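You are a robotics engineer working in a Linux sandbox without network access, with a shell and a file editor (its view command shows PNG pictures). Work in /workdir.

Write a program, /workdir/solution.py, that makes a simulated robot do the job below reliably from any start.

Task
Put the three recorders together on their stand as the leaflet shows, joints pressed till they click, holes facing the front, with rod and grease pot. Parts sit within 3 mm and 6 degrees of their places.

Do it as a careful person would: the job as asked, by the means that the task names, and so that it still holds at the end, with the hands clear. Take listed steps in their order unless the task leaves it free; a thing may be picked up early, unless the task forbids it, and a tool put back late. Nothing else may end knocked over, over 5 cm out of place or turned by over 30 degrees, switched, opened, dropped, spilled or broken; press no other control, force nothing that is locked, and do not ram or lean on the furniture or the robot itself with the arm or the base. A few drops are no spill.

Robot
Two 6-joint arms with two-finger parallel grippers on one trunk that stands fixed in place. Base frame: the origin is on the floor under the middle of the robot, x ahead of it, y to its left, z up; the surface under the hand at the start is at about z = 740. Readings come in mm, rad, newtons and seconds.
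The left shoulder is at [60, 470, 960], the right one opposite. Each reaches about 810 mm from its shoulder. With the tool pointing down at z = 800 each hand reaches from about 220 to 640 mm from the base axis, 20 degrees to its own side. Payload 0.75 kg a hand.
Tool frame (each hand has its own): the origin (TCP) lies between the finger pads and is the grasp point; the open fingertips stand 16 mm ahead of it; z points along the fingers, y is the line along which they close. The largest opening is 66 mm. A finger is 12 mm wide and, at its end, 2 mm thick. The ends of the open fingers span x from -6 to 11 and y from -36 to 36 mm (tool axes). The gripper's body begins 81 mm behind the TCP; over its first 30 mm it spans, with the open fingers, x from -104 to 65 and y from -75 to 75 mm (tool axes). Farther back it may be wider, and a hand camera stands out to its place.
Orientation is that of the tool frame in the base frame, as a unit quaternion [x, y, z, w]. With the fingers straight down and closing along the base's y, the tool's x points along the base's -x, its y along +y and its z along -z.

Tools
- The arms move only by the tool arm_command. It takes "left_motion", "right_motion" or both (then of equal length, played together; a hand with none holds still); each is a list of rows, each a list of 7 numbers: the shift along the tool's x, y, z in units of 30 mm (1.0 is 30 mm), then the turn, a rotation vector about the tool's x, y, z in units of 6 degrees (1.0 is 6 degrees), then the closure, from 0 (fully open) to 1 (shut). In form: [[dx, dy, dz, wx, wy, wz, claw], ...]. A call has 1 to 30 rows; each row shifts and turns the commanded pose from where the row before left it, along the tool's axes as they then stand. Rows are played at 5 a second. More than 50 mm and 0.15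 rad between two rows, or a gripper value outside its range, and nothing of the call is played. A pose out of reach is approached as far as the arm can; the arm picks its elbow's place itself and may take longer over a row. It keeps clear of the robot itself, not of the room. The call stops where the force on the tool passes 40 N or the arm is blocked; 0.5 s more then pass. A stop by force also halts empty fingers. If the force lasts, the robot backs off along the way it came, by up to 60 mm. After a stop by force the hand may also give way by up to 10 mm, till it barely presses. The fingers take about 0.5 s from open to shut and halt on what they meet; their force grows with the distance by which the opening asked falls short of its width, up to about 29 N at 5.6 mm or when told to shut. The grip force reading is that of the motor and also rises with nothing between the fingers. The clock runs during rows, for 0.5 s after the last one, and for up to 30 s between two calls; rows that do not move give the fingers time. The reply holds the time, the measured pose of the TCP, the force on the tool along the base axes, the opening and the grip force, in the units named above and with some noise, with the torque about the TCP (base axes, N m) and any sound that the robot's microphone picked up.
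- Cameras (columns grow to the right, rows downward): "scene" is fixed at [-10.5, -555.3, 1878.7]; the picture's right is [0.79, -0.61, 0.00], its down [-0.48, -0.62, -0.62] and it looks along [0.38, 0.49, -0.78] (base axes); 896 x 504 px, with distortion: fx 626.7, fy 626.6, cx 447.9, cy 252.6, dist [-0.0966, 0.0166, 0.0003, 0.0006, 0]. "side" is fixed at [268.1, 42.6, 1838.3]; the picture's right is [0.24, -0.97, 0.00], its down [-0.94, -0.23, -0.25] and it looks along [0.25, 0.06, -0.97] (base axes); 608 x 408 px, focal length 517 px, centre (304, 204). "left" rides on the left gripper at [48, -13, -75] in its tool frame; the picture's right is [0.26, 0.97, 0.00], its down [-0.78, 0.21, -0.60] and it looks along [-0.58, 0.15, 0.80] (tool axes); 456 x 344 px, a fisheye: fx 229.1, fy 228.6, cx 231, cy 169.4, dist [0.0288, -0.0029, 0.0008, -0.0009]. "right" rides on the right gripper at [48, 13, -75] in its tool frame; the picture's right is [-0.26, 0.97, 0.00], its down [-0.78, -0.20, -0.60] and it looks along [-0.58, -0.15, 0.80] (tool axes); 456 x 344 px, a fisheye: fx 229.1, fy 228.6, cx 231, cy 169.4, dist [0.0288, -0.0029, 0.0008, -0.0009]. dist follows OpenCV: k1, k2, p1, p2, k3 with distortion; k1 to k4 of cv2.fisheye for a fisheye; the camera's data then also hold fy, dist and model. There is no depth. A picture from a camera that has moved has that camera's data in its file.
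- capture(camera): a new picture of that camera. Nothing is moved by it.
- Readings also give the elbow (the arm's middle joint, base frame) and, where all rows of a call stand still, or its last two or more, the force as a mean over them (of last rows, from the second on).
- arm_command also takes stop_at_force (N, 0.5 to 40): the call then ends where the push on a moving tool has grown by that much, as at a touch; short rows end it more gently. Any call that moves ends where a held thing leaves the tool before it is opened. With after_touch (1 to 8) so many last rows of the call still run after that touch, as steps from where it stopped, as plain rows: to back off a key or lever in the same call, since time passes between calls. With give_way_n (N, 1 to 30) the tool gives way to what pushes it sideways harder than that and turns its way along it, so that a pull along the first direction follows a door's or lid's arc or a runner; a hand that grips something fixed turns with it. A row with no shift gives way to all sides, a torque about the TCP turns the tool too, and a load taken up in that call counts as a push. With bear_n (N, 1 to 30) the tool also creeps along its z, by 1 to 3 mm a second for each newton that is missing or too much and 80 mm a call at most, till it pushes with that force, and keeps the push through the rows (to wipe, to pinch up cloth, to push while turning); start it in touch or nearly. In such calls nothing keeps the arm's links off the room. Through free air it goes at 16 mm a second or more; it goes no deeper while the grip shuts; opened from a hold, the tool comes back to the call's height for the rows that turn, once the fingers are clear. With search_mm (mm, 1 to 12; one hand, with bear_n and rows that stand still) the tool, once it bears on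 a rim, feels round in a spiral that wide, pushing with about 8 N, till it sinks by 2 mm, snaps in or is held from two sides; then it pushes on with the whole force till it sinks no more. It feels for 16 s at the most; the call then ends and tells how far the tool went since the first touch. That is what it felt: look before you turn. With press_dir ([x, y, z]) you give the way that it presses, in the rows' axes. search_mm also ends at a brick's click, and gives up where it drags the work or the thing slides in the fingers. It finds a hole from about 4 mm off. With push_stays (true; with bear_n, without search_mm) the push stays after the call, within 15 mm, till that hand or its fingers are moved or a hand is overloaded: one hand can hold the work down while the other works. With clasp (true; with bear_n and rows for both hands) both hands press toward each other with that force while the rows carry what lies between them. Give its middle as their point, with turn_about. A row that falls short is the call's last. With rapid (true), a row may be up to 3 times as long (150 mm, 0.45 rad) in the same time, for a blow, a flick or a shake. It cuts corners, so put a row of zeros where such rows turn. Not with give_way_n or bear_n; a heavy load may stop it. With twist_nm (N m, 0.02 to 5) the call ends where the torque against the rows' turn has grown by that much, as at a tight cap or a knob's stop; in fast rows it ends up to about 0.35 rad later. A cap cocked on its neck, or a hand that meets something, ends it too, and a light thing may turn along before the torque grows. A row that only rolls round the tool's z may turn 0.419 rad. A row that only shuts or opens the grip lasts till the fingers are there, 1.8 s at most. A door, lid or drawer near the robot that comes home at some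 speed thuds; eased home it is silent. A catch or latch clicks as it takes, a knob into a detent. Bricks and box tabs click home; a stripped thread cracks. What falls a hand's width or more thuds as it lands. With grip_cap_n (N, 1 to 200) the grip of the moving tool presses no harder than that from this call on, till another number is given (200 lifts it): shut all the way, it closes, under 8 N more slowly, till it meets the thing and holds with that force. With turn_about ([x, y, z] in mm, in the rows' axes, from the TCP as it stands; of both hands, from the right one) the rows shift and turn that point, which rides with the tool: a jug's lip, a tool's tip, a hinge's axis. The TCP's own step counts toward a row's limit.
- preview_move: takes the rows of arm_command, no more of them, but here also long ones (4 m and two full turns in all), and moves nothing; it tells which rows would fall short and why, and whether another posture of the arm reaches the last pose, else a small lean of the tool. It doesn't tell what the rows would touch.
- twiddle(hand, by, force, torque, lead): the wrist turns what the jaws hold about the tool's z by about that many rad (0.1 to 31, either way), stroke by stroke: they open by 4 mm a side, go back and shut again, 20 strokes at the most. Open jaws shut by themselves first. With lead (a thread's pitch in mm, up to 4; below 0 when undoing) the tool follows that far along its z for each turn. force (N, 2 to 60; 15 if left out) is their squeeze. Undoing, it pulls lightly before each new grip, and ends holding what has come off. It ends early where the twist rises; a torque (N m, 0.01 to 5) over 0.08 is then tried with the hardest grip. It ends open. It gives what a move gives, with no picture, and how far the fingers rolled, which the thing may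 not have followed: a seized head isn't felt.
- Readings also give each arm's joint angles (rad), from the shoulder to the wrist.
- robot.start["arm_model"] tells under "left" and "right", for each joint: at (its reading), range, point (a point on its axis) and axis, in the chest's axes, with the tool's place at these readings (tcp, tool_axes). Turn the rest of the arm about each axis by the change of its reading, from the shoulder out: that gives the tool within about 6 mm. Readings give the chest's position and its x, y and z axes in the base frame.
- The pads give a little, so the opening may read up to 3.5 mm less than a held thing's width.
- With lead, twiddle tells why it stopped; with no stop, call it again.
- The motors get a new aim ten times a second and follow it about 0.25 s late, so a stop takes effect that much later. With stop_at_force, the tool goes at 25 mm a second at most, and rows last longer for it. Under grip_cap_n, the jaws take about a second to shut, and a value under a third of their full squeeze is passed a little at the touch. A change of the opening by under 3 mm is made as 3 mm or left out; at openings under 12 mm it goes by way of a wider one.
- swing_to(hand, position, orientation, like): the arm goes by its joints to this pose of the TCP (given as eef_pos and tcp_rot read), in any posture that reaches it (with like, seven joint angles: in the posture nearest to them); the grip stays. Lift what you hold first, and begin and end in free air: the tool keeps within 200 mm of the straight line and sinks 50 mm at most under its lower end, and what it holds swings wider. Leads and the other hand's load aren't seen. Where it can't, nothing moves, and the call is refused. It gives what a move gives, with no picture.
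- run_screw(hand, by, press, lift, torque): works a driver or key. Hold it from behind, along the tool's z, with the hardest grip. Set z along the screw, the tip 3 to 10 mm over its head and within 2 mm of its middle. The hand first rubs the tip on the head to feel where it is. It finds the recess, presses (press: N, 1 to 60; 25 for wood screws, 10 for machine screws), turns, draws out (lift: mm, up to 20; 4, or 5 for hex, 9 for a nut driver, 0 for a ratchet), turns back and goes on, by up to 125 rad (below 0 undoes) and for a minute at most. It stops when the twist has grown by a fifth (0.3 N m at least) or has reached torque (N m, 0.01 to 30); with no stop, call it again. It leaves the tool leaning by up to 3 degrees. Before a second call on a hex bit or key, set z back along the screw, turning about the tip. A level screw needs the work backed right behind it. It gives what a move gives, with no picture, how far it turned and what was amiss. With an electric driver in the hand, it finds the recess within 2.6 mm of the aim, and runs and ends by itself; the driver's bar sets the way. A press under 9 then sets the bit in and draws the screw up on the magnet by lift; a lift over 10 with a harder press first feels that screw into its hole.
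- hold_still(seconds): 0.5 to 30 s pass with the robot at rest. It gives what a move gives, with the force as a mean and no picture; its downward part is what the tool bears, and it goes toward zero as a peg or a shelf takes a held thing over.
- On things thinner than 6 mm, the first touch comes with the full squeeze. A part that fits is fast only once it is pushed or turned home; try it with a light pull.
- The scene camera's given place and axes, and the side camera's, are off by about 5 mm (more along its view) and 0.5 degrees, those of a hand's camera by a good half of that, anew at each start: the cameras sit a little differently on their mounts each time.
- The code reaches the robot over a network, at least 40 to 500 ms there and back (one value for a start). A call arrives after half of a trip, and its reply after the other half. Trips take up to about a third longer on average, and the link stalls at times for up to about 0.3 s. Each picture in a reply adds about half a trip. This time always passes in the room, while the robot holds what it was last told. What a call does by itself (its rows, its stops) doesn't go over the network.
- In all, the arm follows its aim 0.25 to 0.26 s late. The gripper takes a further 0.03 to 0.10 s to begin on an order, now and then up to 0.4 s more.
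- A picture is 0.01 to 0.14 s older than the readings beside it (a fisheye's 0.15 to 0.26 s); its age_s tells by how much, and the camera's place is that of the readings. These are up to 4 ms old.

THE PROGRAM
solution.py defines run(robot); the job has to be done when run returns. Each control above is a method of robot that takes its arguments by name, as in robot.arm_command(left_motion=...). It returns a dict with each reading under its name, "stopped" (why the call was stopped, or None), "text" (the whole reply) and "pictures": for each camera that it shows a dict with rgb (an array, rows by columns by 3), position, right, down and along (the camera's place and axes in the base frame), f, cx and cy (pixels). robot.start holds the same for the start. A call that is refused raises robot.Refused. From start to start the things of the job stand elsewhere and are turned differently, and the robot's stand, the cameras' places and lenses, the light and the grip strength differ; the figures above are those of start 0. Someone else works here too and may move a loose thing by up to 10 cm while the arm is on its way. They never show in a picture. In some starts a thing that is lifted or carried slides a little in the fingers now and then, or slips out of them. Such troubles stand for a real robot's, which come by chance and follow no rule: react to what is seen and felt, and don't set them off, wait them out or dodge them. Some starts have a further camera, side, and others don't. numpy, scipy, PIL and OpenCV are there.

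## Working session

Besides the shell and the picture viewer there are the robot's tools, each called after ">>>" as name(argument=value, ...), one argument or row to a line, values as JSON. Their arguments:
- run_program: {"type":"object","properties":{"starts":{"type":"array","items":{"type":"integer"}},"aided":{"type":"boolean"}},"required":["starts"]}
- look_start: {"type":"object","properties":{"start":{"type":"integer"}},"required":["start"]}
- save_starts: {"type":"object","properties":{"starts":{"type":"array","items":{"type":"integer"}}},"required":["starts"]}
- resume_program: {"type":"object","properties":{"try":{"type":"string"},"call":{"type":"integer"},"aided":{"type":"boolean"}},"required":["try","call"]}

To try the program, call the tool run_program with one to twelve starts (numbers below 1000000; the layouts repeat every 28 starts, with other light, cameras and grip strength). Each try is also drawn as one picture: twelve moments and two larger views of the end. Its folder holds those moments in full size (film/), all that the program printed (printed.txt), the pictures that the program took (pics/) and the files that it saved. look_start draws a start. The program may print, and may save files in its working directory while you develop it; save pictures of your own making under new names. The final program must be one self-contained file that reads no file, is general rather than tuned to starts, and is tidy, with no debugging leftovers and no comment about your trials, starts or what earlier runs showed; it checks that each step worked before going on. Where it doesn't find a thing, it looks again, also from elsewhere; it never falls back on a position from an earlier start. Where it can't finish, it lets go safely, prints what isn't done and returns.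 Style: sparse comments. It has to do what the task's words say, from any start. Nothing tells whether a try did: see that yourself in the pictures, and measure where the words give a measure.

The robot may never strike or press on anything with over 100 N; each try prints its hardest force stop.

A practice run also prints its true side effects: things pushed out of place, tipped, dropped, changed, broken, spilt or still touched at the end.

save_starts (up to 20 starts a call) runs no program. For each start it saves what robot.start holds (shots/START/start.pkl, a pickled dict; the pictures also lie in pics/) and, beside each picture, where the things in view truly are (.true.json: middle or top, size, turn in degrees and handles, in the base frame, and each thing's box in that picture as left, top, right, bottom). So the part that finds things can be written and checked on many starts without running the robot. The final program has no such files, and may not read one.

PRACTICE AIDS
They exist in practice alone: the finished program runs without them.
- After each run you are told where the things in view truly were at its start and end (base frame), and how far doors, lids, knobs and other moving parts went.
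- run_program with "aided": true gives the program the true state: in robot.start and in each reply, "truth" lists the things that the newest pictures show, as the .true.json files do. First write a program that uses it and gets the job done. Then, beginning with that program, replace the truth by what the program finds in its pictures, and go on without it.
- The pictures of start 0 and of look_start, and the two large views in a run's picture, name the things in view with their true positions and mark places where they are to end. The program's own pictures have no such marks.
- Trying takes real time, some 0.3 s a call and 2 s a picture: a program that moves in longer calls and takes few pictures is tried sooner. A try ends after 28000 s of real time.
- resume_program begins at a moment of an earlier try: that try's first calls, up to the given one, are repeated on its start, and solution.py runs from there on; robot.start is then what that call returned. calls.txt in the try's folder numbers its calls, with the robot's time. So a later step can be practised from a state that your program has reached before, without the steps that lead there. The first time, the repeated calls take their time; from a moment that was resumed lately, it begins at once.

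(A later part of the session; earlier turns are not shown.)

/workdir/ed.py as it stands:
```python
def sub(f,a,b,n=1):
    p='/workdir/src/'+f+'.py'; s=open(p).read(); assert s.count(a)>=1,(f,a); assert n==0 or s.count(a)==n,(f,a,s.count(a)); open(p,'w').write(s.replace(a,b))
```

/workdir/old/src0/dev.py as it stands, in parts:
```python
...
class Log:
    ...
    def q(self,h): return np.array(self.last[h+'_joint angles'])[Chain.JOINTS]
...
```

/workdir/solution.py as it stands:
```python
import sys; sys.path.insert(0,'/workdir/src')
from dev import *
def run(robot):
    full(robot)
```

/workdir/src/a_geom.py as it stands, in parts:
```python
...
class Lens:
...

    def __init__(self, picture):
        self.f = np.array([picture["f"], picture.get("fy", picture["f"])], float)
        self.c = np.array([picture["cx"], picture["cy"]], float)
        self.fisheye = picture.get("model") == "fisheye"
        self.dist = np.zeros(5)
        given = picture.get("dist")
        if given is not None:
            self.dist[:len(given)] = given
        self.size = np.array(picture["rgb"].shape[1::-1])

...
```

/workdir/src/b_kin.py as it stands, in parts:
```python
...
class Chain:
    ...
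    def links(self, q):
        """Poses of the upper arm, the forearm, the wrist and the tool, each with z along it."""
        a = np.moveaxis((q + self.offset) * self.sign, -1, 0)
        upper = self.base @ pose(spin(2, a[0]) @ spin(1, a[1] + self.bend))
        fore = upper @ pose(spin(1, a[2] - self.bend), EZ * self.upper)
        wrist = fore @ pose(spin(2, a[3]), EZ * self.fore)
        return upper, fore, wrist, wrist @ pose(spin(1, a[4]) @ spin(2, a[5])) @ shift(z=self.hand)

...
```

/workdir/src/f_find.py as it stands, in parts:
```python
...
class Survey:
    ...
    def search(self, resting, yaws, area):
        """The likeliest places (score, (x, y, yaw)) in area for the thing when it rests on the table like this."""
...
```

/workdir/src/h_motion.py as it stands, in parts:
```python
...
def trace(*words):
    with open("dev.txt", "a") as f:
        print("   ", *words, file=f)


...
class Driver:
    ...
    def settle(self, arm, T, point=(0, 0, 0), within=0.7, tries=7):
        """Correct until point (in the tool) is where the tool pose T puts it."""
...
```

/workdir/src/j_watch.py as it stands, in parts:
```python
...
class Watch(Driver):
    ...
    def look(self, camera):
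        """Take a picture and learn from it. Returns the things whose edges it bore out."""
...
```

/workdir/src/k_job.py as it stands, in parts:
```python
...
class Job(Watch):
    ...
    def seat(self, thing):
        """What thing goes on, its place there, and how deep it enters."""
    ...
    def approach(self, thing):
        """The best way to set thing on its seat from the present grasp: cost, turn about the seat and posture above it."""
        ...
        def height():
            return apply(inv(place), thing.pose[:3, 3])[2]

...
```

```bash
cd /workdir; cat > build.py <<'EOF'
"""Concatenate src/ into one file without the development hooks."""
import glob,re,ast,sys
HEAD='''"""Assembles three recorders on their stand, with the cleaning rod and the grease pot.

The arms' readings are some millimetres and degrees off, so a filter fits models of all things to the edges in
each picture, and estimates the errors of arms and cameras along with the places of the things. The hand that
holds a part brings it over its seat while the other hand's camera watches; joints are pressed until they click,
and each recorder is turned on its peg until its holes face the front.
"""
import cv2
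import numpy as np
from scipy.spatial import ConvexHull
from scipy.spatial.transform import Rotation
'''
lines=[]
for f in sorted(glob.glob('/workdir/src/[a-k]_*.py')):
    s=open(f).read()
    s=re.sub(r'def trace\(.*?\n\n\n','',s,flags=re.S)
    body=[l for l in s.split('\n') if not re.match(r'(from \S+ import|import) ',l)]
    lines+=['','']+'\n'.join(body).strip('\n').split('\n')
lines=[l for l in lines if not re.match(r'\s*(trace\(|self\.focus\b|self\.checkpoint\()',l)]
def ind(l): return len(l)-len(l.lstrip())
while True:
    k=next((k for k,l in enumerate(lines[:-1]) if re.match(r'\s*(if|else|elif)\b.*:$',l) and (not lines[k+1].strip() or ind(lines[k+1])<=ind(l))),None)
    if k is None: break
    del lines[k]
text=HEAD+'\n'.join(lines[1:])+'\n'
tree=ast.parse(text)
assert not re.search(r'(?<!np\.)trace\(|focus|checkpoint|open\(|truth',text)
# unused names
for fn in ast.walk(tree):
    if isinstance(fn,ast.FunctionDef):
        st={n.id for n in ast.walk(fn) if isinstance(n,ast.Name) and isinstance(n.ctx,ast.Store)}|{a.arg for a in fn.args.args}
        ld={n.id for n in ast.walk(fn) if isinstance(n,ast.Name) and isinstance(n.ctx,ast.Load)}
        if st-ld-{'_','self'}: print('unused in',fn.name,st-ld-{'_','self'})
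used={n.id for n in ast.walk(tree) if isinstance(n,ast.Name) and isinstance(n.ctx,ast.Load)}|{n.attr for n in ast.walk(tree) if isinstance(n,ast.Attribute) and isinstance(n.ctx,ast.Load)}
for n in ast.walk(tree):
    if isinstance(n,(ast.FunctionDef,ast.ClassDef)) and n.name not in used and n.name not in('run','__init__'): print('unused def',n.name)
    if isinstance(n,ast.Attribute) and isinstance(n.ctx,ast.Store) and n.attr not in used: print('unused attr',n.attr)
for n in tree.body:
    if isinstance(n,ast.Assign):
        for t in ast.walk(n.targets[0]):
            if isinstance(t,ast.Name) and t.id not in used: print('unused const',t.id)
out=sys.argv[1] if len(sys.argv)>1 else '/workdir/solution.py'
open(out,'w').write(text); print(out,len(text.split('\n')),'lines, widest',max(map(len,text.split('\n'))))
EOF
python3 build.py /workdir/v/built.py; cat src/a_geom.py src/b_kin.py | sed -n 20,230p
```

```text
unused in weight {'wrist'}
unused in clear {'upper'}
unused in close_in {'off', 'seen'}
unused in regrasp {'grasps'}
unused in line_up {'cost'}
unused in insert {'base'}
unused def __len__
/workdir/v/built.py 2387 lines, widest 152

def rot(v):
    return cv2.Rodrigues(np.asarray(v, float))[0]


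def rotvec(R):
    return Rotation.from_matrix(R).as_rotvec()


def spin(axis, angle):
    """Rotations about base axis 0, 1 or 2 for an array of angles."""
    i, j = (axis + 1) % 3, (axis + 2) % 3
    R = np.zeros(np.shape(angle) + (3, 3))
    R[..., axis, axis] = 1
    R[..., i, i] = R[..., j, j] = np.cos(angle)
    R[..., j, i] = np.sin(angle)
    R[..., i, j] = -R[..., j, i]
    return R


def pose(R=np.eye(3), p=(0, 0, 0)):
    T = np.zeros(np.broadcast_shapes(np.shape(R)[:-2], np.shape(p)[:-1]) + (4, 4))
    T[..., :3, :3], T[..., :3, 3], T[..., 3, 3] = R, p, 1
    return T


def inv(T):
    R = np.swapaxes(T[..., :3, :3], -1, -2)
    return pose(R, -(R @ T[..., :3, 3:])[..., 0])


def apply(T, points):
    points = np.asarray(points, float)
    return points @ np.swapaxes(T[..., :3, :3], -1, -2) + (T[..., None, :3, 3] if points.ndim > 1 else T[..., :3, 3])


def adjoint(T):
    """Takes a small motion (shift, turn) from the axes of T to those of its parent."""
    R = T[:3, :3]
    return np.block([[R, np.cross(T[:3, 3], R.T).T], [0 * R, R]])


def shift(x=0.0, y=0.0, z=0.0):
    return pose(p=(x, y, z))


def turn(axis, angle):
    return pose(spin(axis, angle))


def flat(x, y, z, yaw):
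    return pose(spin(2, yaw), np.stack(np.broadcast_arrays(x, y, z), -1))


def yaw_of(T):
    return np.arctan2(T[1, 0] - T[0, 1], T[0, 0] + T[1, 1])


def moved(T, by):
    return pose(T[..., :3, :3], T[..., :3, 3] + by)


def twist(v):
    return pose(rot(v[3:]), v[:3])


def gap_between(A, B):
    """Shift and turn, in the axes of A, that take A to B."""
    D = inv(A) @ B
    return np.r_[D[:3, 3], rotvec(D[:3, :3])]


def tool_pose(p, z, x):
    z = unit(z)
    x = unit(np.asarray(x, float) - z * np.dot(x, z))
    return pose(np.c_[x, np.cross(z, x), z], p)


def heading(a):
    return np.stack([np.cos(a), np.sin(a), 0 * a], -1)


class Lens:
    """Projection between camera axes (right, down, along) and pixels."""

    def __init__(self, picture):
        self.f = np.array([picture["f"], picture.get("fy", picture["f"])], float)
        self.c = np.array([picture["cx"], picture["cy"]], float)
        self.fisheye = picture.get("model") == "fisheye"
        self.dist = np.zeros(5)
        given = picture.get("dist")
        if given is not None:
            self.dist[:len(given)] = given
        self.size = np.array(picture["rgb"].shape[1::-1])

    def project(self, P):
        x, y, z = P[..., 0], P[..., 1], P[..., 2]
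        k = self.dist
        if self.fisheye:
            r = np.maximum(np.hypot(x, y), 1e-9)
            t = np.arctan2(r, z)
            t2 = np.minimum(t * t, 2.0)
            s = t * (1 + t2 * (k[0] + t2 * (k[1] + t2 * (k[2] + t2 * k[3])))) / r
            u, v = x * s, y * s
        else:
            z = np.maximum(z, 1.0)
            x, y = x / z, y / z
            r2 = np.minimum(x * x + y * y, 2.5)
            s = 1 + r2 * (k[0] + r2 * (k[1] + r2 * k[4]))
            u = x * s + 2 * k[2] * x * y + k[3] * (r2 + 2 * x * x)
            v = y * s + k[2] * (r2 + 2 * y * y) + 2 * k[3] * x * y
        return np.stack([u, v], -1) * self.f + self.c

    def rays(self, pixels):
        pixels = np.asarray(pixels, float)
        m = (pixels - self.c) / self.f
        for _ in range(8):
            if self.fisheye:
                t = np.maximum(np.linalg.norm(m, axis=-1, keepdims=True), 1e-9)
                d = np.concatenate([m / t * np.sin(t), np.cos(t)], -1)
            else:
                d = np.concatenate([m, np.ones(m.shape[:-1] + (1,))], -1)
            m = m + (pixels - self.project(d * 100)) / self.f
        return unit(d)


def picture_pose(picture):
    axes = np.c_[picture["right"], picture["down"], picture["along"]]
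    return pose(Rotation.from_matrix(axes).as_matrix(), picture["position"])
from a_geom import *

# ---------------------------------------------------------------- kinematics

JOINTS = [0, 1, 3, 4, 5, 6]


class Chain:
    """Forward and inverse kinematics of one arm for arrays of postures, with its calibration."""

    def __init__(self, start, hand):
        model = start["arm_model"][hand]
        chest = pose(np.array(start["chest axes"], float).T, start["chest position"])
        points = apply(chest, np.array(model["point"])[JOINTS])
        self.sign = np.array([-1, 1, 1, -1, 1, -1.0]) if hand == "left" else np.ones(6)
        self.limits = np.array(model["range"])[JOINTS]
        self.base = pose(p=points[1])
        self.offset = np.zeros(6)
        self.upper = np.linalg.norm(points[2] - points[1])
        self.fore = np.linalg.norm(points[4] - points[2])
        self.hand = np.linalg.norm(apply(chest, model["tcp"]) - points[4])
        d = points[2] - points[1]
        self.bend = np.arctan2(np.hypot(d[0], d[1]), d[2]) - model["at"][1]

    def links(self, q):
        """Poses of the upper arm, the forearm, the wrist and the tool, each with z along it."""
        a = np.moveaxis((q + self.offset) * self.sign, -1, 0)
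        upper = self.base @ pose(spin(2, a[0]) @ spin(1, a[1] + self.bend))
        fore = upper @ pose(spin(1, a[2] - self.bend), EZ * self.upper)
        wrist = fore @ pose(spin(2, a[3]), EZ * self.fore)
        return upper, fore, wrist, wrist @ pose(spin(1, a[4]) @ spin(2, a[5])) @ shift(z=self.hand)

    def forward(self, q):
        return self.links(q)[3]

    def axes(self, q):
        """A point on each joint's axis, and its direction."""
        upper, fore, wrist, tool = self.links(q)
        points = [T[:3, 3] for T in (upper, upper, fore, wrist, wrist, wrist)]
        along = [self.base[:3, 2], upper[:3, 1], fore[:3, 1], fore[:3, 2], wrist[:3, 1], tool[:3, 2]]
        return np.array(points), np.array(along) * self.sign[:, None]

    def jacobian(self, q, about):
        points, along = self.axes(q)
        return np.r_[np.cross(along, about - points).T, along.T]

    def weight(self, q):
        """Torque of the arm's own weight about each joint, in N m."""
        upper, fore, wrist, tool = self.links(q)
        masses = ((0.8, upper, (0, 0, 150), 2), (0.55, fore, (0, 0, 165), 4), (0.9, tool, (-12, 0, -115), 6))
        return sum(-0.00981 * mass * self.jacobian(q, apply(T, at))[2] * (np.arange(6) < n) for mass, T, at, n in masses)

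    def inverse(self, T):
        """The two postures (elbow up, wrist bent either way) for each pose; nan where it is out of reach."""
        T = inv(self.base) @ T
        w = T[..., :3, 3] - T[..., :3, 2] * self.hand
        d = np.linalg.norm(w, axis=-1)
        d = np.where((d > 100) & (d < self.upper + self.fore - 0.01), d, np.nan)
        line = np.arctan2(np.hypot(w[..., 0], w[..., 1]), w[..., 2])
        a0 = np.arctan2(w[..., 1], w[..., 0])
        a1 = line - np.arccos((d * d + self.upper ** 2 - self.fore ** 2) / (2 * d * self.upper)) - self.bend
        a12 = line + np.arccos((d * d + self.fore ** 2 - self.upper ** 2) / (2 * d * self.fore))
        M = spin(1, -a12) @ spin(2, -a0) @ T[..., :3, :3]
        found = [np.stack([a0, a1, a12 - a1, np.arctan2(s * M[..., 1, 2], s * M[..., 0, 2]),
                           s * np.arccos(np.clip(M[..., 2, 2], -1, 1)),
                           np.arctan2(s * M[..., 2, 1], -s * M[..., 2, 0])], -1) for s in (1, -1)]
        return np.array(found) * self.sign - self.offset

    def slack(self, q):
        """How far a posture is from the nearest end of a joint's range."""
        return np.nan_to_num(np.minimum(q - self.limits[:, 0], self.limits[:, 1] - q).min(-1), nan=-1.0)

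    def nearest(self, T, q):
        a, b = self.inverse(T)
        return np.where((np.abs(a - q).sum(-1) < np.abs(b - q).sum(-1))[..., None], a, b)
```

```bash
cd /workdir; cat src/f_find.py; sed -n 150,270p src/c_solid.py
```

```text
from e_world import *

# ---------------------------------------------------------------- finding things on the table

CONTRAST = (tones(PALETTE) - tones(PALETTE[PAINT["table"]])) * np.float32([0.85, 0.75, 0.75])
LEEWAY = np.float32([0.26, 0.11, 0.06]) + np.float32([0.1, 0.2, 0.25]) * np.abs(CONTRAST)
LEEWAY[PAINT["table"]] = 0.24, 0.055, 0.04


def resemblance(tone, paint):
    d = tone - CONTRAST[paint]
    d[..., 1] += 0.33 * np.minimum(d[..., 0], 0) * (paint == PAINT["table"])
    d /= LEEWAY[paint]
    return 1 / (1 + (np.einsum("...i,...i->...", d, d) / 4) ** 2)


class Survey:
    """A picture set against what the world explains without one thing, in order to find that thing."""

    def __init__(self, world, view, thing):
        self.view, self.C = view, world.cameras[view.camera].pose
        self.thing, self.eye = thing, self.C[:3, 3]
        self.parts = [(t.solids, t.relative(thing)) for t in world.things.values() if t.within(thing)]
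        w, h = view.lens.size
        pixels = np.stack(np.meshgrid(np.arange(1, w, 3), np.arange(1, h, 3)), -1)
        cast_in = cast(world.scene(view.camera, thing), self.eye, view.rays(self.C, pixels.reshape(-1, 2)))
        depth, paint = (np.where(view.inside(pixels), a.reshape(pixels.shape[:2]), 0) for a in cast_in[:2])

        def full(image, grow=1):
            image = cv2.dilate(image.astype(np.float32), np.ones((grow, grow)))
            return cv2.resize(image, None, fx=3, fy=3, interpolation=cv2.INTER_NEAREST)[:h - 1, :w - 1]

        self.depth = -full(-depth, 1)
        self.depth = np.where(full(paint == PAINT["robot"], 3) > 0, -full(-depth, 3), self.depth)
        tone = tones(cv2.GaussianBlur(view.rgb, (0, 0), 0.7))[:self.depth.shape[0], :self.depth.shape[1]]
        table = tone[full(paint == PAINT["table"]) > 0]
        if len(table) > 2000:
            tone -= np.median(table[table[:, 1] < np.percentile(table[:, 1], 70)], 0)
        else:
            tone -= tones(PALETTE[PAINT["table"]])
        self.tone = tone
        self.explained = resemblance(tone, PAINT["table"])
        for p in set(np.unique(paint)) - {PAINT["table"], PAINT["other"]}:
            near = full(paint == p, 3) > 0
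            self.explained[near] = np.maximum(self.explained[near], resemblance(tone[near], p))
        self.modelled = full((paint != PAINT["other"]) & (paint < PAINT["beak"]))

    def template(self, T, n):
        """Points on the thing at T as the camera would see it, their paints, and points just around it."""
        centre = apply(T, self.thing.centre)
        frame = tool_pose(centre, centre - self.eye, (0.1, 0.2, 1))
        step = np.clip(self.thing.radius / 5, 2, 20)
        side = np.arange(-1.15 * self.thing.reach - 12, 1.15 * self.thing.reach + 12, step)
        grid = apply(frame, np.stack(np.meshgrid(side, side, [0]), -1).reshape(-1, 3))
        rays = unit(grid - self.eye)
        depth, paint, owner = cast([(solids, T @ L) for solids, L in self.parts], self.eye, rays)
        hit = (owner >= 0).reshape(len(side), -1).astype(np.uint8)
        wide = int(max(1, round(2.5 * np.linalg.norm(centre - self.eye) / self.view.lens.f[0] / step)))
        ring = cv2.dilate(hit, np.ones((2 * wide + 1,) * 2)) - cv2.dilate(hit, np.ones((2 * wide - 1,) * 2))
        points = self.eye + rays * np.minimum(depth, np.where(owner < 0, np.linalg.norm(grid - self.eye, axis=1), np.inf))[:, None]
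        inner, outer = (np.random.default_rng(0).permutation(np.flatnonzero(mask))[:k] for mask, k in ((hit, n), (ring, n // 2)))
        return apply(inv(T), points[np.r_[inner, outer]]), paint[inner]

    def score(self, template, poses):
        """How well the picture shows the template at each pose, 1 at best."""
        points, paint = template
        n = len(paint)
        local = apply(inv(self.C) @ poses, points).astype(np.float32)
        x, y = np.moveaxis(np.clip(self.view.lens.project(local) + 0.5, 0, np.array(self.depth.shape[::-1]) - 1).astype(int), -1, 0)
        seen = (self.depth[y, x] > np.linalg.norm(local, axis=-1) - 25) & (local[..., 2] > 0)
        explained, weight = self.explained[y, x], seen * (0.3 + 0.7 * self.modelled[y, x])
        like = resemblance(self.tone[y[:, :n], x[:, :n]], paint)
        inner = (1 - explained[:, :n]) * (0.35 + 0.65 * like) - explained[:, :n] * (1 - like)
        outer = np.where(weight[:, n:] > 0.5, 1 - explained[:, n:], 0.4)
        return (inner * weight[:, :n]).sum(1) / max(n, 1) - 0.5 * outer.sum(1) / max(len(points) - n, 1)

    def rating(self, T):
        return self.score(self.template(T, 400), T[None])[0]

    def refine(self, place, resting, step, turned):
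        for k in range(5):
            template = self.template(flat(*place[:2], TABLE_Z, place[2]) @ resting, 400)
            steps = np.arange(-2, 3) * 0.55 ** (k + 1)
            tries = place + np.stack(np.meshgrid(steps * step, steps * step, steps * turned if turned else [0]), -1).reshape(-1, 3)
            scores = self.score(template, flat(tries[:, 0], tries[:, 1], TABLE_Z, tries[:, 2]) @ resting)
            place = tries[scores.argmax()]
        return scores.max(), place

    def search(self, resting, yaws, area):
        """The likeliest places (score, (x, y, yaw)) in area for the thing when it rests on the table like this."""
        step = np.clip(self.thing.radius / 2.5, 4, 22)
        found = []
        for xs in np.array_split(np.arange(*area[0], step), np.ptp(area[0]) // 300 + 1):
            for ys in np.array_split(np.arange(*area[1], step), np.ptp(area[1]) // 300 + 1):
                x, y = (a.ravel() for a in np.meshgrid(xs, ys))
                shown = self.view.inside(self.view.project(self.C, np.c_[x, y, 0 * x + TABLE_Z]))
                x, y = x[shown], y[shown]
                for yaw in yaws if len(x) else ():
                    template = self.template(flat(x.mean(), y.mean(), TABLE_Z, yaw) @ resting, 70)
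                    scores = self.score(template, flat(x, y, TABLE_Z, yaw) @ resting)
                    found += [(scores[k], np.array([x[k], y[k], yaw])) for k in np.argsort(-scores)[:3]]
        distinct = []
        for score, place in sorted(found, key=lambda f: -f[0]):
            if len(distinct) < 4 and score > 0.05 and all(
                    np.hypot(*(place - p)[:2]) > 2.5 * step or abs(wrap(place[2] - p[2])) > 1 for p in distinct):
                distinct.append(place)
        turned = abs(yaws[1] - yaws[0]) if len(yaws) > 1 else 0
        return sorted((self.refine(place, resting, step, turned) for place in distinct), key=lambda f: -f[0])


# ---------------------------------------------------------------- which way a joint faces

ROLLS = np.arange(-90, 90) * 2 * DEG


def mark_templates(colour, half, angle, u, v, blur):
    """A hole or window as it may look, in tones over the surface offsets u (round) and v (along)."""
    body = PALETTE[PAINT[colour]]
    if angle is None:
        rho = np.hypot(u, v)[..., None] / half
        looks = [((0.8, 1.3), 1), ((0.8, 1.0), 0)] if colour != "cream" else [((0.3, 1.0), 0)]
        canvases = [body * np.where(rho < 1, a, np.where(rho < 1.33, b * np.array([1.06, 1, 0.94]) ** warm, 1)) for (a, b), warm in looks]
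    else:
        window = (np.abs(v) < half) & (np.abs(u) < angle * (1 - 0.09 * v / half))
        slot = (v >= half) & (v < 1.5 * half) & (np.abs(u) < 0.78 * angle)
        canvases = [np.where(window[..., None], PALETTE[PAINT["cork"]], np.where(slot[..., None], PALETTE[PAINT["dark"]], body))]
    return [tones(cv2.GaussianBlur(c.astype(np.float32), (0, 0), blur[0], sigmaY=blur[1])) for c in canvases]


def relief(patches):
    """Patches (..., rows, columns, tones) without the streaks and bands of plain shading."""
    patches = patches - patches.mean(-2, keepdims=True)
    patches = patches - patches.mean(-3, keepdims=True)
    saddle = np.outer(*(np.linspace(-1, 1, n) for n in patches.shape[-3:-1]))[..., None]
    return (patches - saddle * (patches * saddle).sum((-3, -2), keepdims=True) / (saddle ** 2).sum()) * (1, 0.35, 0.2)


def match_marks(view, C, scene, thing):
    """For each of ROLLS: how well the picture matches the marks turned by that much, and on how many pixels."""
    T, eye = thing.pose, C[:3, 3]
    x, y, eye_z = apply(inv(T), eye)
    ahead = int(round(np.arctan2(x, -y) / (2 * DEG))) + np.arange(-36, 37)
    likeness, pixels = np.zeros((2, len(ROLLS)))
    for z, half, angle in marks(thing.colour, thing.kind):
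        r, distance = thing.solids[0].radius(z), np.linalg.norm((x, y, eye_z - z))
        pixel, squash = distance / view.lens.f[0], np.hypot(x, y) / distance
        if half < (2.0 if thing.colour == "black" else 1.1) * pixel or squash < 0.4:
            continue
        v = np.linspace(-1, 1, 21) * (1.6 * half + pixel if angle is None else 1.6 * half)
        wide = int(np.ceil((v[-1] / r if angle is None else angle + 10 * DEG) / (2 * DEG)))
        u = np.arange(-wide, wide + 1) * 2 * DEG
        blur = 1.15 * pixel / r / (2 * DEG), 1.15 * pixel / squash / (v[1] - v[0])
        templates = relief(np.array(mark_templates(thing.colour, half, angle, *np.meshgrid(u * (r if angle is None else 1), v), blur)))
        best, area = np.zeros((2, len(ahead) - 2 * wide))
        for lift in (0, -0.6, 0.6):
            heights = (z + lift + v)[:, None, None]
            points = apply(T, heading(ahead * 2 * DEG - np.pi / 2) * thing.solids[0].radius(heights) + heights * EZ)
            at = view.project(C, points)
            if not lift:
                sight = (points - eye)[::2].reshape(-1, 3)
                shown = (cast(scene, eye, unit(sight))[0] > np.linalg.norm(sight, axis=1) - 2).reshape(-1, len(ahead))
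                shown = np.convolve(~(shown & view.inside(at[::2], 2)).all(0), np.ones(len(u)), "valid") == 0
                area = shown * np.cos(np.linspace(-1, 1, len(shown)) * (len(shown) - 1) * DEG) * squash * np.ptp(u) * r * np.ptp(v) / pixel ** 2
            windows = relief(np.moveaxis(np.lib.stride_tricks.sliding_window_view(tones(sample(view.rgb, at)), len(u), 1), (1, 2), (0, 3)))
            ncc = np.einsum("nrck,trck->tn", windows, templates) / np.sqrt(
                np.outer((templates ** 2).sum((1, 2, 3)), (windows ** 2).sum((1, 2, 3)) + 1e-9))
            best = np.maximum(best, ncc.max(0)) if lift else ncc.max(0)
        columns = (ahead[wide:-wide] + 90) % 180
        likeness[columns] += best * area
        pixels[columns] += area
    return likeness / np.maximum(pixels, 1), pixels
            reach = ((solid.corners - centre) ** 2).sum(1).max()
            near = np.flatnonzero((centre - o) @ (centre - o) - np.maximum(along, 0) ** 2 < reach)
            if len(near):
                t, colour = solid.hit(o, d[near])
                first = t < depth[near]
                near = near[first]
                depth[near], paint[near], owner[near] = t[first], colour[first], k
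    return depth, paint, owner


# ---------------------------------------------------------------- pictures and edges

GAMMA = 1.8
OPPONENT = np.array([[1 / 3, 1 / 3, 1 / 3], [1.3, 0, -1.3], [-1.3, 2.6, -1.3]], np.float32)
PALETTES = np.array([list(COLOURS.values()), list(BACKLIT.values())], np.float32)
PALETTE = PALETTES[0]
ACROSS = np.arange(-3.5, 4)


def tones(rgb):
    """Brightness and two colour axes, in which shading matters little."""
    return np.log(np.asarray(rgb, np.float32) + 20) @ OPPONENT.T


def sample(image, pixels):
    pixels = np.asarray(pixels, np.float32)
    grid = pixels.reshape(len(pixels), -1, 2)
    found = cv2.remap(image, grid[..., 0], grid[..., 1], cv2.INTER_LINEAR, borderMode=cv2.BORDER_REPLICATE)
    return found.reshape(pixels.shape[:-1] + image.shape[2:])


class View:
    """One picture, prepared for fitting."""

    def __init__(self, camera, picture):
        self.camera = camera
        self.rgb = np.asarray(picture["rgb"], np.float32)
        self.lens = Lens(picture)
        self.read = picture_pose(picture)

    def project(self, C, points):
        return self.lens.project((points - C[:3, 3]) @ C[:3, :3])

    def rays(self, C, pixels):
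        return self.lens.rays(pixels) @ C[:3, :3].T

    def inside(self, pixels, margin=5):
        ok = np.all((pixels > margin) & (pixels < self.lens.size - 1 - margin), -1)
        if self.lens.fisheye:
            ok &= np.linalg.norm(pixels - self.lens.c, axis=-1) < 0.52 * self.lens.size[0] - margin
        return ok


def match_edge(profile, colours):
    """For each step along profiles across edges: the fraction of a pixel to a peak, and its likeness to the change of colours."""
    light = colours ** GAMMA
    level = light[:, 2:6].mean(1, keepdims=True) + 20 ** GAMMA
    blur = np.exp(-(np.arange(-4, 5)[:, None] - np.arange(-3, 4)) ** 2 / 1.6 - np.arange(-3, 4) ** 2 / 12)

    def correlate(seen, wanted):
        windows = np.lib.stride_tricks.sliding_window_view(np.diff(seen, axis=1), 9, axis=1)
        template = blur @ np.diff(wanted, axis=1)
        return np.einsum("nsck,nkc->ns", windows, template), windows, np.sqrt((template ** 2).sum((1, 2)))[:, None]

    strength = correlate(profile ** GAMMA / level @ OPPONENT.T, light / level @ OPPONENT.T)[0]
    likeness, windows, size = correlate(tones(profile), tones(colours))
    energy = np.einsum("nsck,k->ns", windows ** 2, np.array([0.2, 0.5, 0.8, 1, 1, 1, 0.8, 0.5, 0.2]))
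    likeness *= (size > 0.2) / np.maximum(size, 0.2) / np.sqrt(energy + (0.03 + 0.06 * size) ** 2)
    a, b, c = strength[:, :-2], strength[:, 1:-1], strength[:, 2:]
    fraction = 0.5 * (a - c) / np.minimum(a - 2 * b + c, -1e-9)
    return np.where((b > a) & (b >= c) & (b > 0), [fraction, np.clip((likeness[:, 1:-1] - 0.45) / 0.35, 0, 1)], 0)


class Edges:
    """Points on the visible outlines of a scene, each with the paints expected across it."""

    def __init__(self, view, C, scene, wanted, spacing=5.0):
        eye = C[:3, 3]
        parts = [(np.zeros((0, 3)), np.zeros((0, 3)), np.zeros(0, int))]
        for k in wanted:
            solids, T = scene[k]
            for solid in solids:
                p, t = solid.outline((eye - T[:3, 3]) @ T[:3, :3], spacing / view.lens.f[0])
                parts.append((apply(T, p), t @ T[:3, :3].T, np.full(len(p), k)))
        points, tangents, owner = (np.concatenate(c) for c in zip(*parts))
        pixels = view.project(C, points)
        keep = view.inside(pixels) & ((points - eye) @ C[:3, 2] > 10)
        points, tangents, owner, pixels = points[keep], tangents[keep], owner[keep], pixels[keep]
        along = unit(view.project(C, points + 0.1 * tangents) - pixels)
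        normals = np.c_[-along[:, 1], along[:, 0]]
        ray = unit(points - eye)
        side = view.rays(C, pixels + normals) - ray
        rays = unit(ray[:, None] + np.r_[ACROSS, 0][:, None] * side[:, None]).reshape(-1, 3)
        depth, paint, met = (a.reshape(-1, len(ACROSS) + 1) for a in cast(scene, eye, rays))
        far = np.linalg.norm(points - eye, axis=1)
        keep = (met[:, 3:5] == owner[:, None]).any(1) & (depth[:, -1] > far - 0.7)
        depth, paint, met = depth[:, :-1], paint[:, :-1], met[:, :-1]
        contrast = np.linalg.norm(tones(PALETTE[paint[:, 3]]) - tones(PALETTE[paint[:, 4]]), axis=1)
        keep &= (contrast > 0.2) & (paint < PAINT["felt"]).all(1)
        keep &= ((met == owner[:, None]) | (depth > far[:, None] * 0.9 - 5)).all(1)
        self.points, self.pixels, self.normals = points[keep], pixels[keep], normals[keep]
        self.owner, self.paint = owner[keep], paint[keep]
        self.outward = ((met[:, 3] == owner) * 1.0 - (met[:, 4] == owner))[keep]

    def __len__(self):
        return len(self.points)

    def peaks(self, view, reach):
        """Shifts of the edges found along the normals, and how like the expected edge each is."""
        along = self.normals[:, ::-1] * (1, -1)
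        line = self.pixels[:, None] + np.arange(-reach - 5.5, reach + 6)[:, None] * self.normals[:, None]
        profile = sum(sample(view.rgb, line + k * along[:, None]) for k in (-1.2, 0, 1.2)) / 3
        beyond = sample(view.rgb, self.pixels[:, None] + 4.5 * np.sign(ACROSS)[:, None] * self.normals[:, None])
        unmodelled = (self.paint == PAINT["other"])[..., None]
        lit, backlit = (match_edge(profile, np.where(unmodelled, beyond, palette[self.paint])) for palette in PALETTES)
        fraction, likeness = np.where(backlit[1] > lit[1], backlit, lit)
        return np.arange(-reach, reach + 1) + fraction, likeness

    def motion(self, view, C):
        """Pixel motion of each point per unit of its own motion in the room (n x 2 x 3)."""
        return np.stack([(view.project(C, self.points + 0.05 * e) - self.pixels) / 0.05 for e in np.eye(3)], -1)
```

```bash
cd /workdir; python3 - <<'EOF'
from ed import sub
sub('b_kin','''        upper, fore, wrist, tool = self.links(q)
        masses''','''        upper, fore, _, tool = self.links(q)
        masses''')
sub('g_room','upper, fore, wrist, tool = self.chain.links(q[ok])','_, fore, wrist, tool = self.chain.links(q[ok])')
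sub('k_job','seen = thing in self.look(arm.name)','self.look(arm.name)')
sub('k_job','''        if not seen:
            trace("UNSEEN", thing.name)
''','')
sub('k_job','off = self.settle(arm, T)\n','self.settle(arm, T)\n')
sub('k_job','"h %.0f tilt %.0f off %.1f gap %.1f of %.1f" % (grasps.height[k], grasps.tilt[k], off, arm.gap, width)','"h %.0f tilt %.0f gap %.1f of %.1f" % (grasps.height[k], grasps.tilt[k], arm.gap, width)')
sub('k_job','grasps, giver, direct = self.grasps[thing], thing.parent, self.approach(thing)[0]','giver, direct = thing.parent, self.approach(thing)[0]')
sub('k_job','cost, around, above = self.approach(thing)','_, around, above = self.approach(thing)')
sub('k_job','''        base, _, depth = self.seat(thing)

        def at''','''        depth = self.seat(thing)[2]

        def at''')
EOF
grep -n "len(edges\|len(E\|\.tilt\|= self.look(\|in self.look(" src/*.py; python3 build.py v/built.py; cat dl.sh; cat yw.py; for r in 020_start17 020_start4 020_start5 021_start12 021_start21 021_start4 019_start3; do echo == $r; grep -c swivel runs/$r/dev.txt; done
```

```text
src/i_plan.py:47:        self.poses, self.cost, self.height, self.tilt = (np.array(column) for column in zip(*found))
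src/k_job.py:106:        trace("took", thing.name, arm.name, "h %.0f tilt %.0f gap %.1f of %.1f" % (grasps.height[k], grasps.tilt[k], arm.gap, width))
unused def __len__
v/built.py 2387 lines, widest 152
#!/bin/bash
# dl.sh RUN [pattern to drop]
grep -v '^ *#[0-9]* [a-z]* *$' /workdir/runs/$1*/dev.txt | sed 's/np.float[0-9]*//g; s/^ *//' | cut -c1-175 | grep -v "^END\|^hint" | grep -v "${2:-zzzz}"
import sys,glob; sys.path.insert(0,'/workdir/src')
from dev import *
import re
for run in sys.argv[1:]:
    d=glob.glob('/workdir/runs/'+run+'*')[0]; print('==',run)
    log=open(d+'/dev.txt').read().split('\n'); ev={}; cur=[]
    for l in log:
        m=re.match(r' *#(\d+) ',l)
        if m: ev[int(m[1])]=cur; cur=[]
        elif re.match(r' *(took|entered|swivel|face|show|!!|STOPPED)',l): cur.append(' '.join(l.split()[:4]))
    last={}
    for L in looks(d):
        T=L['truth']
        for c in SIZES:
            n=c+' foot'
            if n in T and 'stand' in T and n not in L['held']:
                t=T[n]; y=wrap((t['yaw']-T['stand']['yaw'])*DEG)/DEG
                on=abs(t['centre'][2]-740-24-SCALES[c][1]*52.25)<4
                if on and (n not in last or abs(y-last[n][0])>2.5):
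                    print(n,'%.0f'%y,'at',last.get(n,(0,0))[1],'-',L['n'],L['camera'],L['held'],ev.get(L['n'])); last[n]=[y,L['n']]
                if on: last[n][1]=L['n']
== 020_start17
3
== 020_start4
2
== 020_start5
3
== 021_start12
1
== 021_start21
6
== 021_start4
14
== 019_start3
1
```

```bash
cd /workdir; grep -h "askew\|swivel\|turned\|checkpoint" runs/021_start21/dev.txt | cut -c1-230; echo; grep -h "marks black\|face black" runs/021_start21/dev.txt | cut -c1-120
```

```text
    == checkpoint survey call 38 clock 101.1 cpu 10 [stand [-3.7  0.3 -0. ] tilt 0.0/0 yaw 30.2/30.0]
    == checkpoint black foot call 121 clock 266.6 cpu 21 [stand [-4.4  0.  -0. ] tilt 0.1/0 yaw 30.0/30.0] [black foot [ 0.4 -0.1  0.2] tilt 0.2/0 yaw 30.3/22.0]
    == checkpoint cream foot call 158 clock 332.2 cpu 27 [stand [-4.6 -0.1 -0. ] tilt 0.1/0 yaw 29.9/30.0] [cream foot [0.6 0.  0.1] tilt 0.3/0 yaw 29.9/30.0]
    == checkpoint brown foot call 207 clock 432.3 cpu 36 [stand [-4.5 -0.4 -0.1] tilt 0.1/0 yaw 29.9/30.0] [brown foot [-1.  -0.2  0.4] tilt 0.2/0 yaw 29.9/30.0]
    == checkpoint pot call 249 clock 495.8 cpu 39 [stand [-4.9  0.1 -0.1] tilt 0.1/0 yaw 29.9/30.0] [pot [0.2 0.  0.2] tilt 0.1/0 yaw 174.7/95.0]
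    askew black [0.36] True [np.float64(10.3)]
    == checkpoint black middle call 343 clock 690.1 cpu 51 [stand [-3.6 -0.6 -0.1] tilt 0.1/0 yaw 29.8/29.0] [black foot [ 0.4  0.7 -0.5] tilt 0.3/0 yaw 30.1/22.0] [black middle [ 0.6  0.5 -1.5] tilt 0.2/0 yaw 29.9/31.0]
    askew cream [-4.44] True [np.float64(1.0)]
    swivel cream foot by 4.4 cost 1.1
    turned 4.4
    askew cream [-0.38] True [np.float64(1.2)]
    == checkpoint cream middle call 437 clock 855.4 cpu 62 [stand [-4.4 -0.3 -0.1] tilt 0.1/0 yaw 29.3/29.0] [cream foot [ 0.1  0.1 -0.6] tilt 0.2/0 yaw 29.0/29.0] [cream middle [ 1.6  0.3 -1.6] tilt 0.2/0 yaw 29.7/31.0]
    askew brown [-25.7] True [np.float64(1.2)]
    swivel brown foot by 25.7 cost 0.6
    turned 25.6
    askew brown [9.28] True [np.float64(1.1)]
    swivel brown foot by -9.3 cost 0.6
    turned -9.2
    askew brown [-10.66] True [np.float64(1.2)]
    swivel brown foot by 10.7 cost 0.6
    turned 10.6
    askew brown [1.17] True [np.float64(1.0)]
    == checkpoint brown middle call 574 clock 1114.1 cpu 79 [stand [-3.9 -0.3 -0.1] tilt 0.1/0 yaw 29.0/29.0] [brown foot [-0.4 -0.8  0.2] tilt 0.3/0 yaw 30.1/29.0] [brown middle [ 0.1 -0.8 -1.5] tilt 0.2/0 yaw 28.9/28.0]
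    == checkpoint rod call 649 clock 1247.8 cpu 87 [stand [-4.1 -0.7 -0.1] tilt 0.1/0 yaw 28.9/29.0] [rod [2.3 3.2 0.1] tilt 0.1/2 yaw 18.9/10.0]
    askew black [3.55 3.44] True [np.float64(2.5), np.float64(1.1)]
    swivel black middle by -3.5 cost 0.1
    turned -3.2
    askew black [-0.59 -0.78] True [np.float64(2.4), np.float64(0.8)]
    == checkpoint black head call 835 clock 1650.4 cpu 132 [stand [-3.9 -0.7 -0.1] tilt 0.1/0 yaw 28.7/29.0] [black foot [-0.3  0.1 -0.8] tilt 0.3/0 yaw 28.1/18.0] [black middle [ 0.7  0.4 -0.5] tilt 0.1/0 yaw 27.9/27.0] [black he
    askew cream [0.2  1.34] True [np.float64(1.0), np.float64(0.9)]
    == checkpoint cream head call 942 clock 1878.9 cpu 147 [stand [-3.9 -1.  -0.1] tilt 0.1/0 yaw 28.7/29.0] [cream foot [-0.  -0.5 -0.6] tilt 0.1/0 yaw 28.7/29.0] [cream middle [ 0.   0.5 -1. ] tilt 0.1/0 yaw 29.8/30.0] [cream he
    askew brown [-0.23 -0.62] True [np.float64(1.2), np.float64(0.8)]
    == checkpoint brown head call 1015 clock 2037.2 cpu 159 [stand [-3.9 -1.  -0.1] tilt 0.1/0 yaw 28.7/29.0] [brown foot [-0.7 -0.7  0.2] tilt 0.2/0 yaw 28.4/29.0] [brown middle [-0.3 -1.  -0. ] tilt 0.2/0 yaw 28.0/29.0] [brown h
    askew black [-0.44 -0.62 -0.52] True [np.float64(2.5), np.float64(1.1), np.float64(1.2)]
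    askew cream [1.48 2.71 3.67] True [np.float64(1.0), np.float64(0.8), np.float64(1.0)]
    swivel cream head by -2.6 cost 0.3
    turned -2.3
    askew cream [-1.94 -0.68  0.61] True [np.float64(0.8), np.float64(0.6), np.float64(0.8)]
    askew brown [1.3  1.06 1.96] True [np.float64(1.0), np.float64(0.7), np.float64(0.9)]

    face black foot table ('0.25', 'right')
    marks black foot px 139/249 at -54 like 0.58 odds 0.08
    face black foot table ('0.33', 'right')
    marks black foot px 139/208 at -58 like 0.75 odds 0.69
    face black foot table ('0.80', 'right')
    marks black foot px 280/281 at -56 like 0.67 odds 0.99
    face black foot held
    face black foot stand ('0.37', 'left')
    marks black foot px 87/89 at -6 like 0.22 odds 0.43
    face black foot stand ('0.44', 'left')
    marks black foot px 92/100 at -8 like 0.33 odds 0.42
    face black foot stand ('0.36', 'left')
    marks black foot px 102/102 at -6 like 0.17 odds 0.43
    face black middle held ('0.31', 'right')
    marks black middle px 678/681 at 2 like 0.55 odds 0.99
    face black middle held ('0.67', 'right')
    marks black middle px 832/832 at 2 like 0.63 odds 1.00
    face black middle stand ('0.31', 'left')
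    marks black middle px 370/373 at -4 like 0.36 odds 0.54
    face black middle stand ('0.21', 'right')
    marks black middle px 289/312 at -2 like 0.55 odds 0.94
    face black middle stand ('0.27', 'right')
    marks black middle px 389/449 at 0 like 0.58 odds 0.98
    face black foot stand ('0.15', 'right')
    marks black foot px 79/89 at -10 like 0.61 odds 0.63
    face black foot stand
    face black middle stand ('0.26', 'right')
    marks black middle px 244/277 at 0 like 0.70 odds 1.00
    face black foot stand ('0.17', 'right')
    marks black foot px 77/91 at -6 like 0.39 odds 0.76
    face black foot stand
    face black head held ('0.42', 'right')
    marks black head px 0/454 at -6 like 0.00 odds 0.74
    face black head held ('0.46', 'right')
    marks black head px 0/485 at -6 like 0.00 odds 0.75
    face black head held ('0.51', 'right')
    marks black head px 0/0 at -6 like 0.00 odds 0.73
    face black head held ('0.47', 'right')
    marks black head px 0/0 at -6 like 0.00 odds 0.67
    face black head held ('0.49', 'right')
    marks black head px 0/0 at -6 like 0.00 odds 0.67
    face black head held ('0.57', 'right')
    marks black head px 0/0 at -6 like 0.00 odds 0.67
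    marks black head px 828/846 at 2 like 0.88 odds 1.00
    face black head held ('1.04', 'right')
    marks black head px 0/1210 at -6 like 0.00 odds 0.77
    face black head held ('1.13', 'right')
    marks black head px 1003/1003 at 4 like 0.83 odds 1.00
    face black head held ('1.07', 'right')
    marks black head px 1226/1226 at 4 like 0.84 odds 1.00
    marks black head px 914/935 at 2 like 0.88 odds 1.00
    face black head held ('1.11', 'right')
    marks black head px 0/936 at -6 like 0.00 odds 0.66
    face black head held ('1.14', 'right')
    marks black head px 1041/1042 at 8 like 0.63 odds 0.77
    face black head held ('1.03', 'right')
    marks black head px 0/1061 at -6 like 0.00 odds 0.70
    marks black head px 959/965 at 6 like 0.58 odds 0.65
    face black head held ('1.02', 'right')
    marks black head px 1007/1008 at 2 like 0.88 odds 1.00
    face black head held ('0.90', 'right')
    marks black head px 0/823 at -6 like 0.00 odds 0.67
    face black head held ('0.98', 'right')
    marks black head px 904/924 at 2 like 0.91 odds 1.00
    face black middle stand ('0.27', 'right')
    marks black middle px 244/277 at -2 like 0.57 odds 0.96
    face black middle stand ('0.31', 'right')
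    marks black middle px 254/274 at 0 like 0.66 odds 1.00
    face black foot stand
    face black head stand ('0.44', 'right')
    marks black head px 459/473 at -2 like 0.91 odds 1.00
```

```bash
cd /workdir; cat > sw.py <<'EOF'
import sys,glob,re
for d in sorted(glob.glob('/workdir/runs/0[12]*'))[int(sys.argv[1]):]:
    try: log=open(d+'/dev.txt').read().split('\n')
    except: continue
    ev=[l.strip() for l in log if re.match(r' *(askew|swivel|turned|took)',l)]
    for k,l in enumerate(ev):
        if l.startswith('swivel') and k+3<len(ev) and ev[k+3].startswith('askew'):
            a=re.search(r'\[(.*?)\] (\w+)',ev[k-1]); b=re.search(r'\[(.*?)\] (\w+)',ev[k+3])
            if a and b and a[2]==b[2]=='True':
                A=[float(x) for x in a[1].split()]; B=[float(x) for x in b[1].split()]; t=float(ev[k+2].split()[1])
                print(d[-11:],ev[k+1][5:],'| n',len(A),'turned %.1f extra %.1f'%(t,(sum(B)-sum(A))/len(A)-t))
EOF
python3 sw.py 0; python3 yw.py 021_start21 021_start12 020_start5 019_start3 2>&1 | cut -c1-190
```

```text
/016_start0 black foot left h 47 tilt 90 off 1.3 gap 21.2 of 22.4 | n 1 turned -90.9 extra 0.1
/016_start0 cream foot left h 31 tilt 30 off 1.3 gap 17.9 of 19.1 | n 1 turned 7.1 extra 2.9
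/016_start0 cream foot left h 31 tilt 30 off 2.0 gap 18.2 of 19.1 | n 1 turned -3.1 extra -1.5
/016_start0 brown foot left h 45 tilt 30 off 1.5 gap 23.1 of 24.9 | n 1 turned -2.4 extra -1.1
/016_start0 brown middle left h 114 tilt 0 off 0.7 gap 24.0 of 27.2 | n 3 turned 2.7 extra 1.6
/017_start1 brown foot left h 45 tilt 60 off 0.4 gap 25.5 of 24.9 | n 1 turned -14.9 extra -3.2
/017_start1 brown foot left h 45 tilt 60 off 0.5 gap 24.3 of 24.9 | n 1 turned 3.6 extra -0.5
/017_start1 brown middle left h 114 tilt 15 off 0.4 gap 24.7 of 27.2 | n 3 turned 3.9 extra 0.0
/019_start3 cream foot left h 31 tilt 15 off 0.8 gap 16.9 of 19.1 | n 1 turned -2.9 extra 0.3
/019_start4 black foot left h 47 tilt 75 off 1.3 gap 21.0 of 22.4 | n 1 turned 130.5 extra 1.4
/019_start4 brown foot left h 45 tilt 30 off 0.8 gap 22.9 of 24.9 | n 1 turned 10.7 extra -1.8
020_start12 black foot left h 47 tilt 60 off 0.6 gap 20.4 of 22.4 | n 1 turned -3.8 extra 4.4
020_start12 black foot left h 47 tilt 60 off 0.6 gap 20.4 of 22.4 | n 1 turned -4.2 extra -6.8
020_start12 black foot left h 47 tilt 60 off 0.4 gap 20.0 of 22.4 | n 1 turned 6.1 extra 0.3
020_start17 black foot left h 47 tilt 60 off 1.0 gap 19.9 of 22.4 | n 1 turned -71.1 extra 0.4
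020_start17 black foot left h 47 tilt 60 off 1.8 gap 21.1 of 22.4 | n 1 turned -72.2 extra 1.0
020_start17 brown foot left h 45 tilt 15 off 1.9 gap 22.4 of 24.9 | n 2 turned -3.4 extra -0.5
/020_start4 black foot left h 47 tilt 75 off 2.0 gap 21.1 of 22.4 | n 1 turned 41.2 extra -0.4
/020_start4 brown middle left h 114 tilt 0 off 0.6 gap 23.8 of 27.2 | n 2 turned -2.2 extra 0.4
/020_start5 black foot right h 47 tilt 60 off 0.9 gap 20.5 of 22.4 | n 1 turned 5.2 extra -4.1
/020_start5 black foot right h 47 tilt 60 off 0.6 gap 20.9 of 22.4 | n 1 turned 3.9 extra 0.4
/020_start5 brown head left h 64 tilt -15 off 1.5 gap 28.8 of 30.5 | n 3 turned -2.5 extra -0.3
021_start12 black middle left h 86 tilt 15 off 0.7 gap 14.1 of 18.0 | n 3 turned -1.7 extra -0.0
021_start21 cream foot left h 62 tilt 30 off 1.4 gap 24.2 of 26.9 | n 1 turned 4.4 extra -0.3
021_start21 brown foot left h 90 tilt 75 off 0.7 gap 34.1 of 35.5 | n 1 turned 25.6 extra 9.4
021_start21 brown foot left h 90 tilt 75 off 1.0 gap 32.5 of 35.5 | n 1 turned -9.2 extra -10.7
021_start21 brown foot left h 90 tilt 75 off 1.3 gap 32.0 of 35.5 | n 1 turned 10.6 extra 1.2
021_start21 black middle left h 61 tilt 0 off 1.2 gap 13.5 of 17.3 | n 2 turned -3.2 extra -1.0
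021_start21 cream head left h 61 tilt 0 off 1.2 gap 20.5 of 23.5 | n 3 turned -2.3 extra -1.0
/021_start4 black foot left h 47 tilt 75 off 1.0 gap 19.9 of 22.4 | n 1 turned 64.2 extra 1.0
/021_start4 black foot left h 47 tilt 45 off 1.4 gap 20.4 of 22.4 | n 1 turned 24.0 extra 0.0
/021_start4 cream foot left h 62 tilt 30 off 0.8 gap 24.0 of 26.9 | n 1 turned -15.7 extra 4.0
/021_start4 cream foot left h 62 tilt 30 off 0.9 gap 24.6 of 26.9 | n 1 turned -4.1 extra -0.1
/021_start4 black middle left h 61 tilt 15 off 0.6 gap 13.8 of 17.3 | n 2 turned -3.1 extra -0.3
/021_start4 brown middle left h 114 tilt 0 off 0.9 gap 23.8 of 27.2 | n 2 turned -2.0 extra -0.2
== 021_start21
black foot -8 at 0 - 121 left [] ['entered 26.9 of 31.0']
cream foot 0 at 0 - 158 left [] ['entered 37.5 of 42.0']
brown foot 0 at 0 - 207 right [] ['entered 57.2 of 62.0']
cream foot -4 at 328 - 343 left [] ['entered 10.4 of 10.7']
brown foot -25 at 328 - 343 left [] ['entered 10.4 of 10.7']
cream foot 0 at 357 - 368 left [] ['took cream foot left']
brown foot 9 at 452 - 462 left [] ['took brown foot left']
brown foot -11 at 476 - 486 left [] ['took brown foot left']
brown foot 0 at 499 - 510 left [] ['took brown foot left']
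black foot -11 at 670 - 679 left [] ['took black middle left']
cream foot -3 at 1031 - 1041 left [] ['took cream head left']
== 021_start12
black foot 1 at 0 - 114 left [] ['entered 25.7 of 31.0']
cream foot 0 at 0 - 176 left [] ['entered 36.5 of 42.0']
brown foot 0 at 0 - 238 left [] ['entered 56.5 of 62.0']
== 020_start5
black foot -4 at 0 - 86 right [] ['entered 25.4 of 31.0']
black foot 1 at 123 - 132 right [] ['took black foot right']
cream foot 1 at 0 - 176 left [] ['entered 35.1 of 42.0']
brown foot 0 at 0 - 221 right [] ['entered 56.6 of 62.0']
brown foot -3 at 761 - 774 left [] ['took brown head left']
== 019_start3
black foot 0 at 0 - 110 right [] ['entered 24.2 of 31.0']
cream foot 3 at 0 - 161 left [] ['entered 38.7 of 42.0']
cream foot -2 at 170 - 183 left [] ['took cream foot left']
brown foot 0 at 0 - 247 left [] ['entered 56.9 of 62.0']
```

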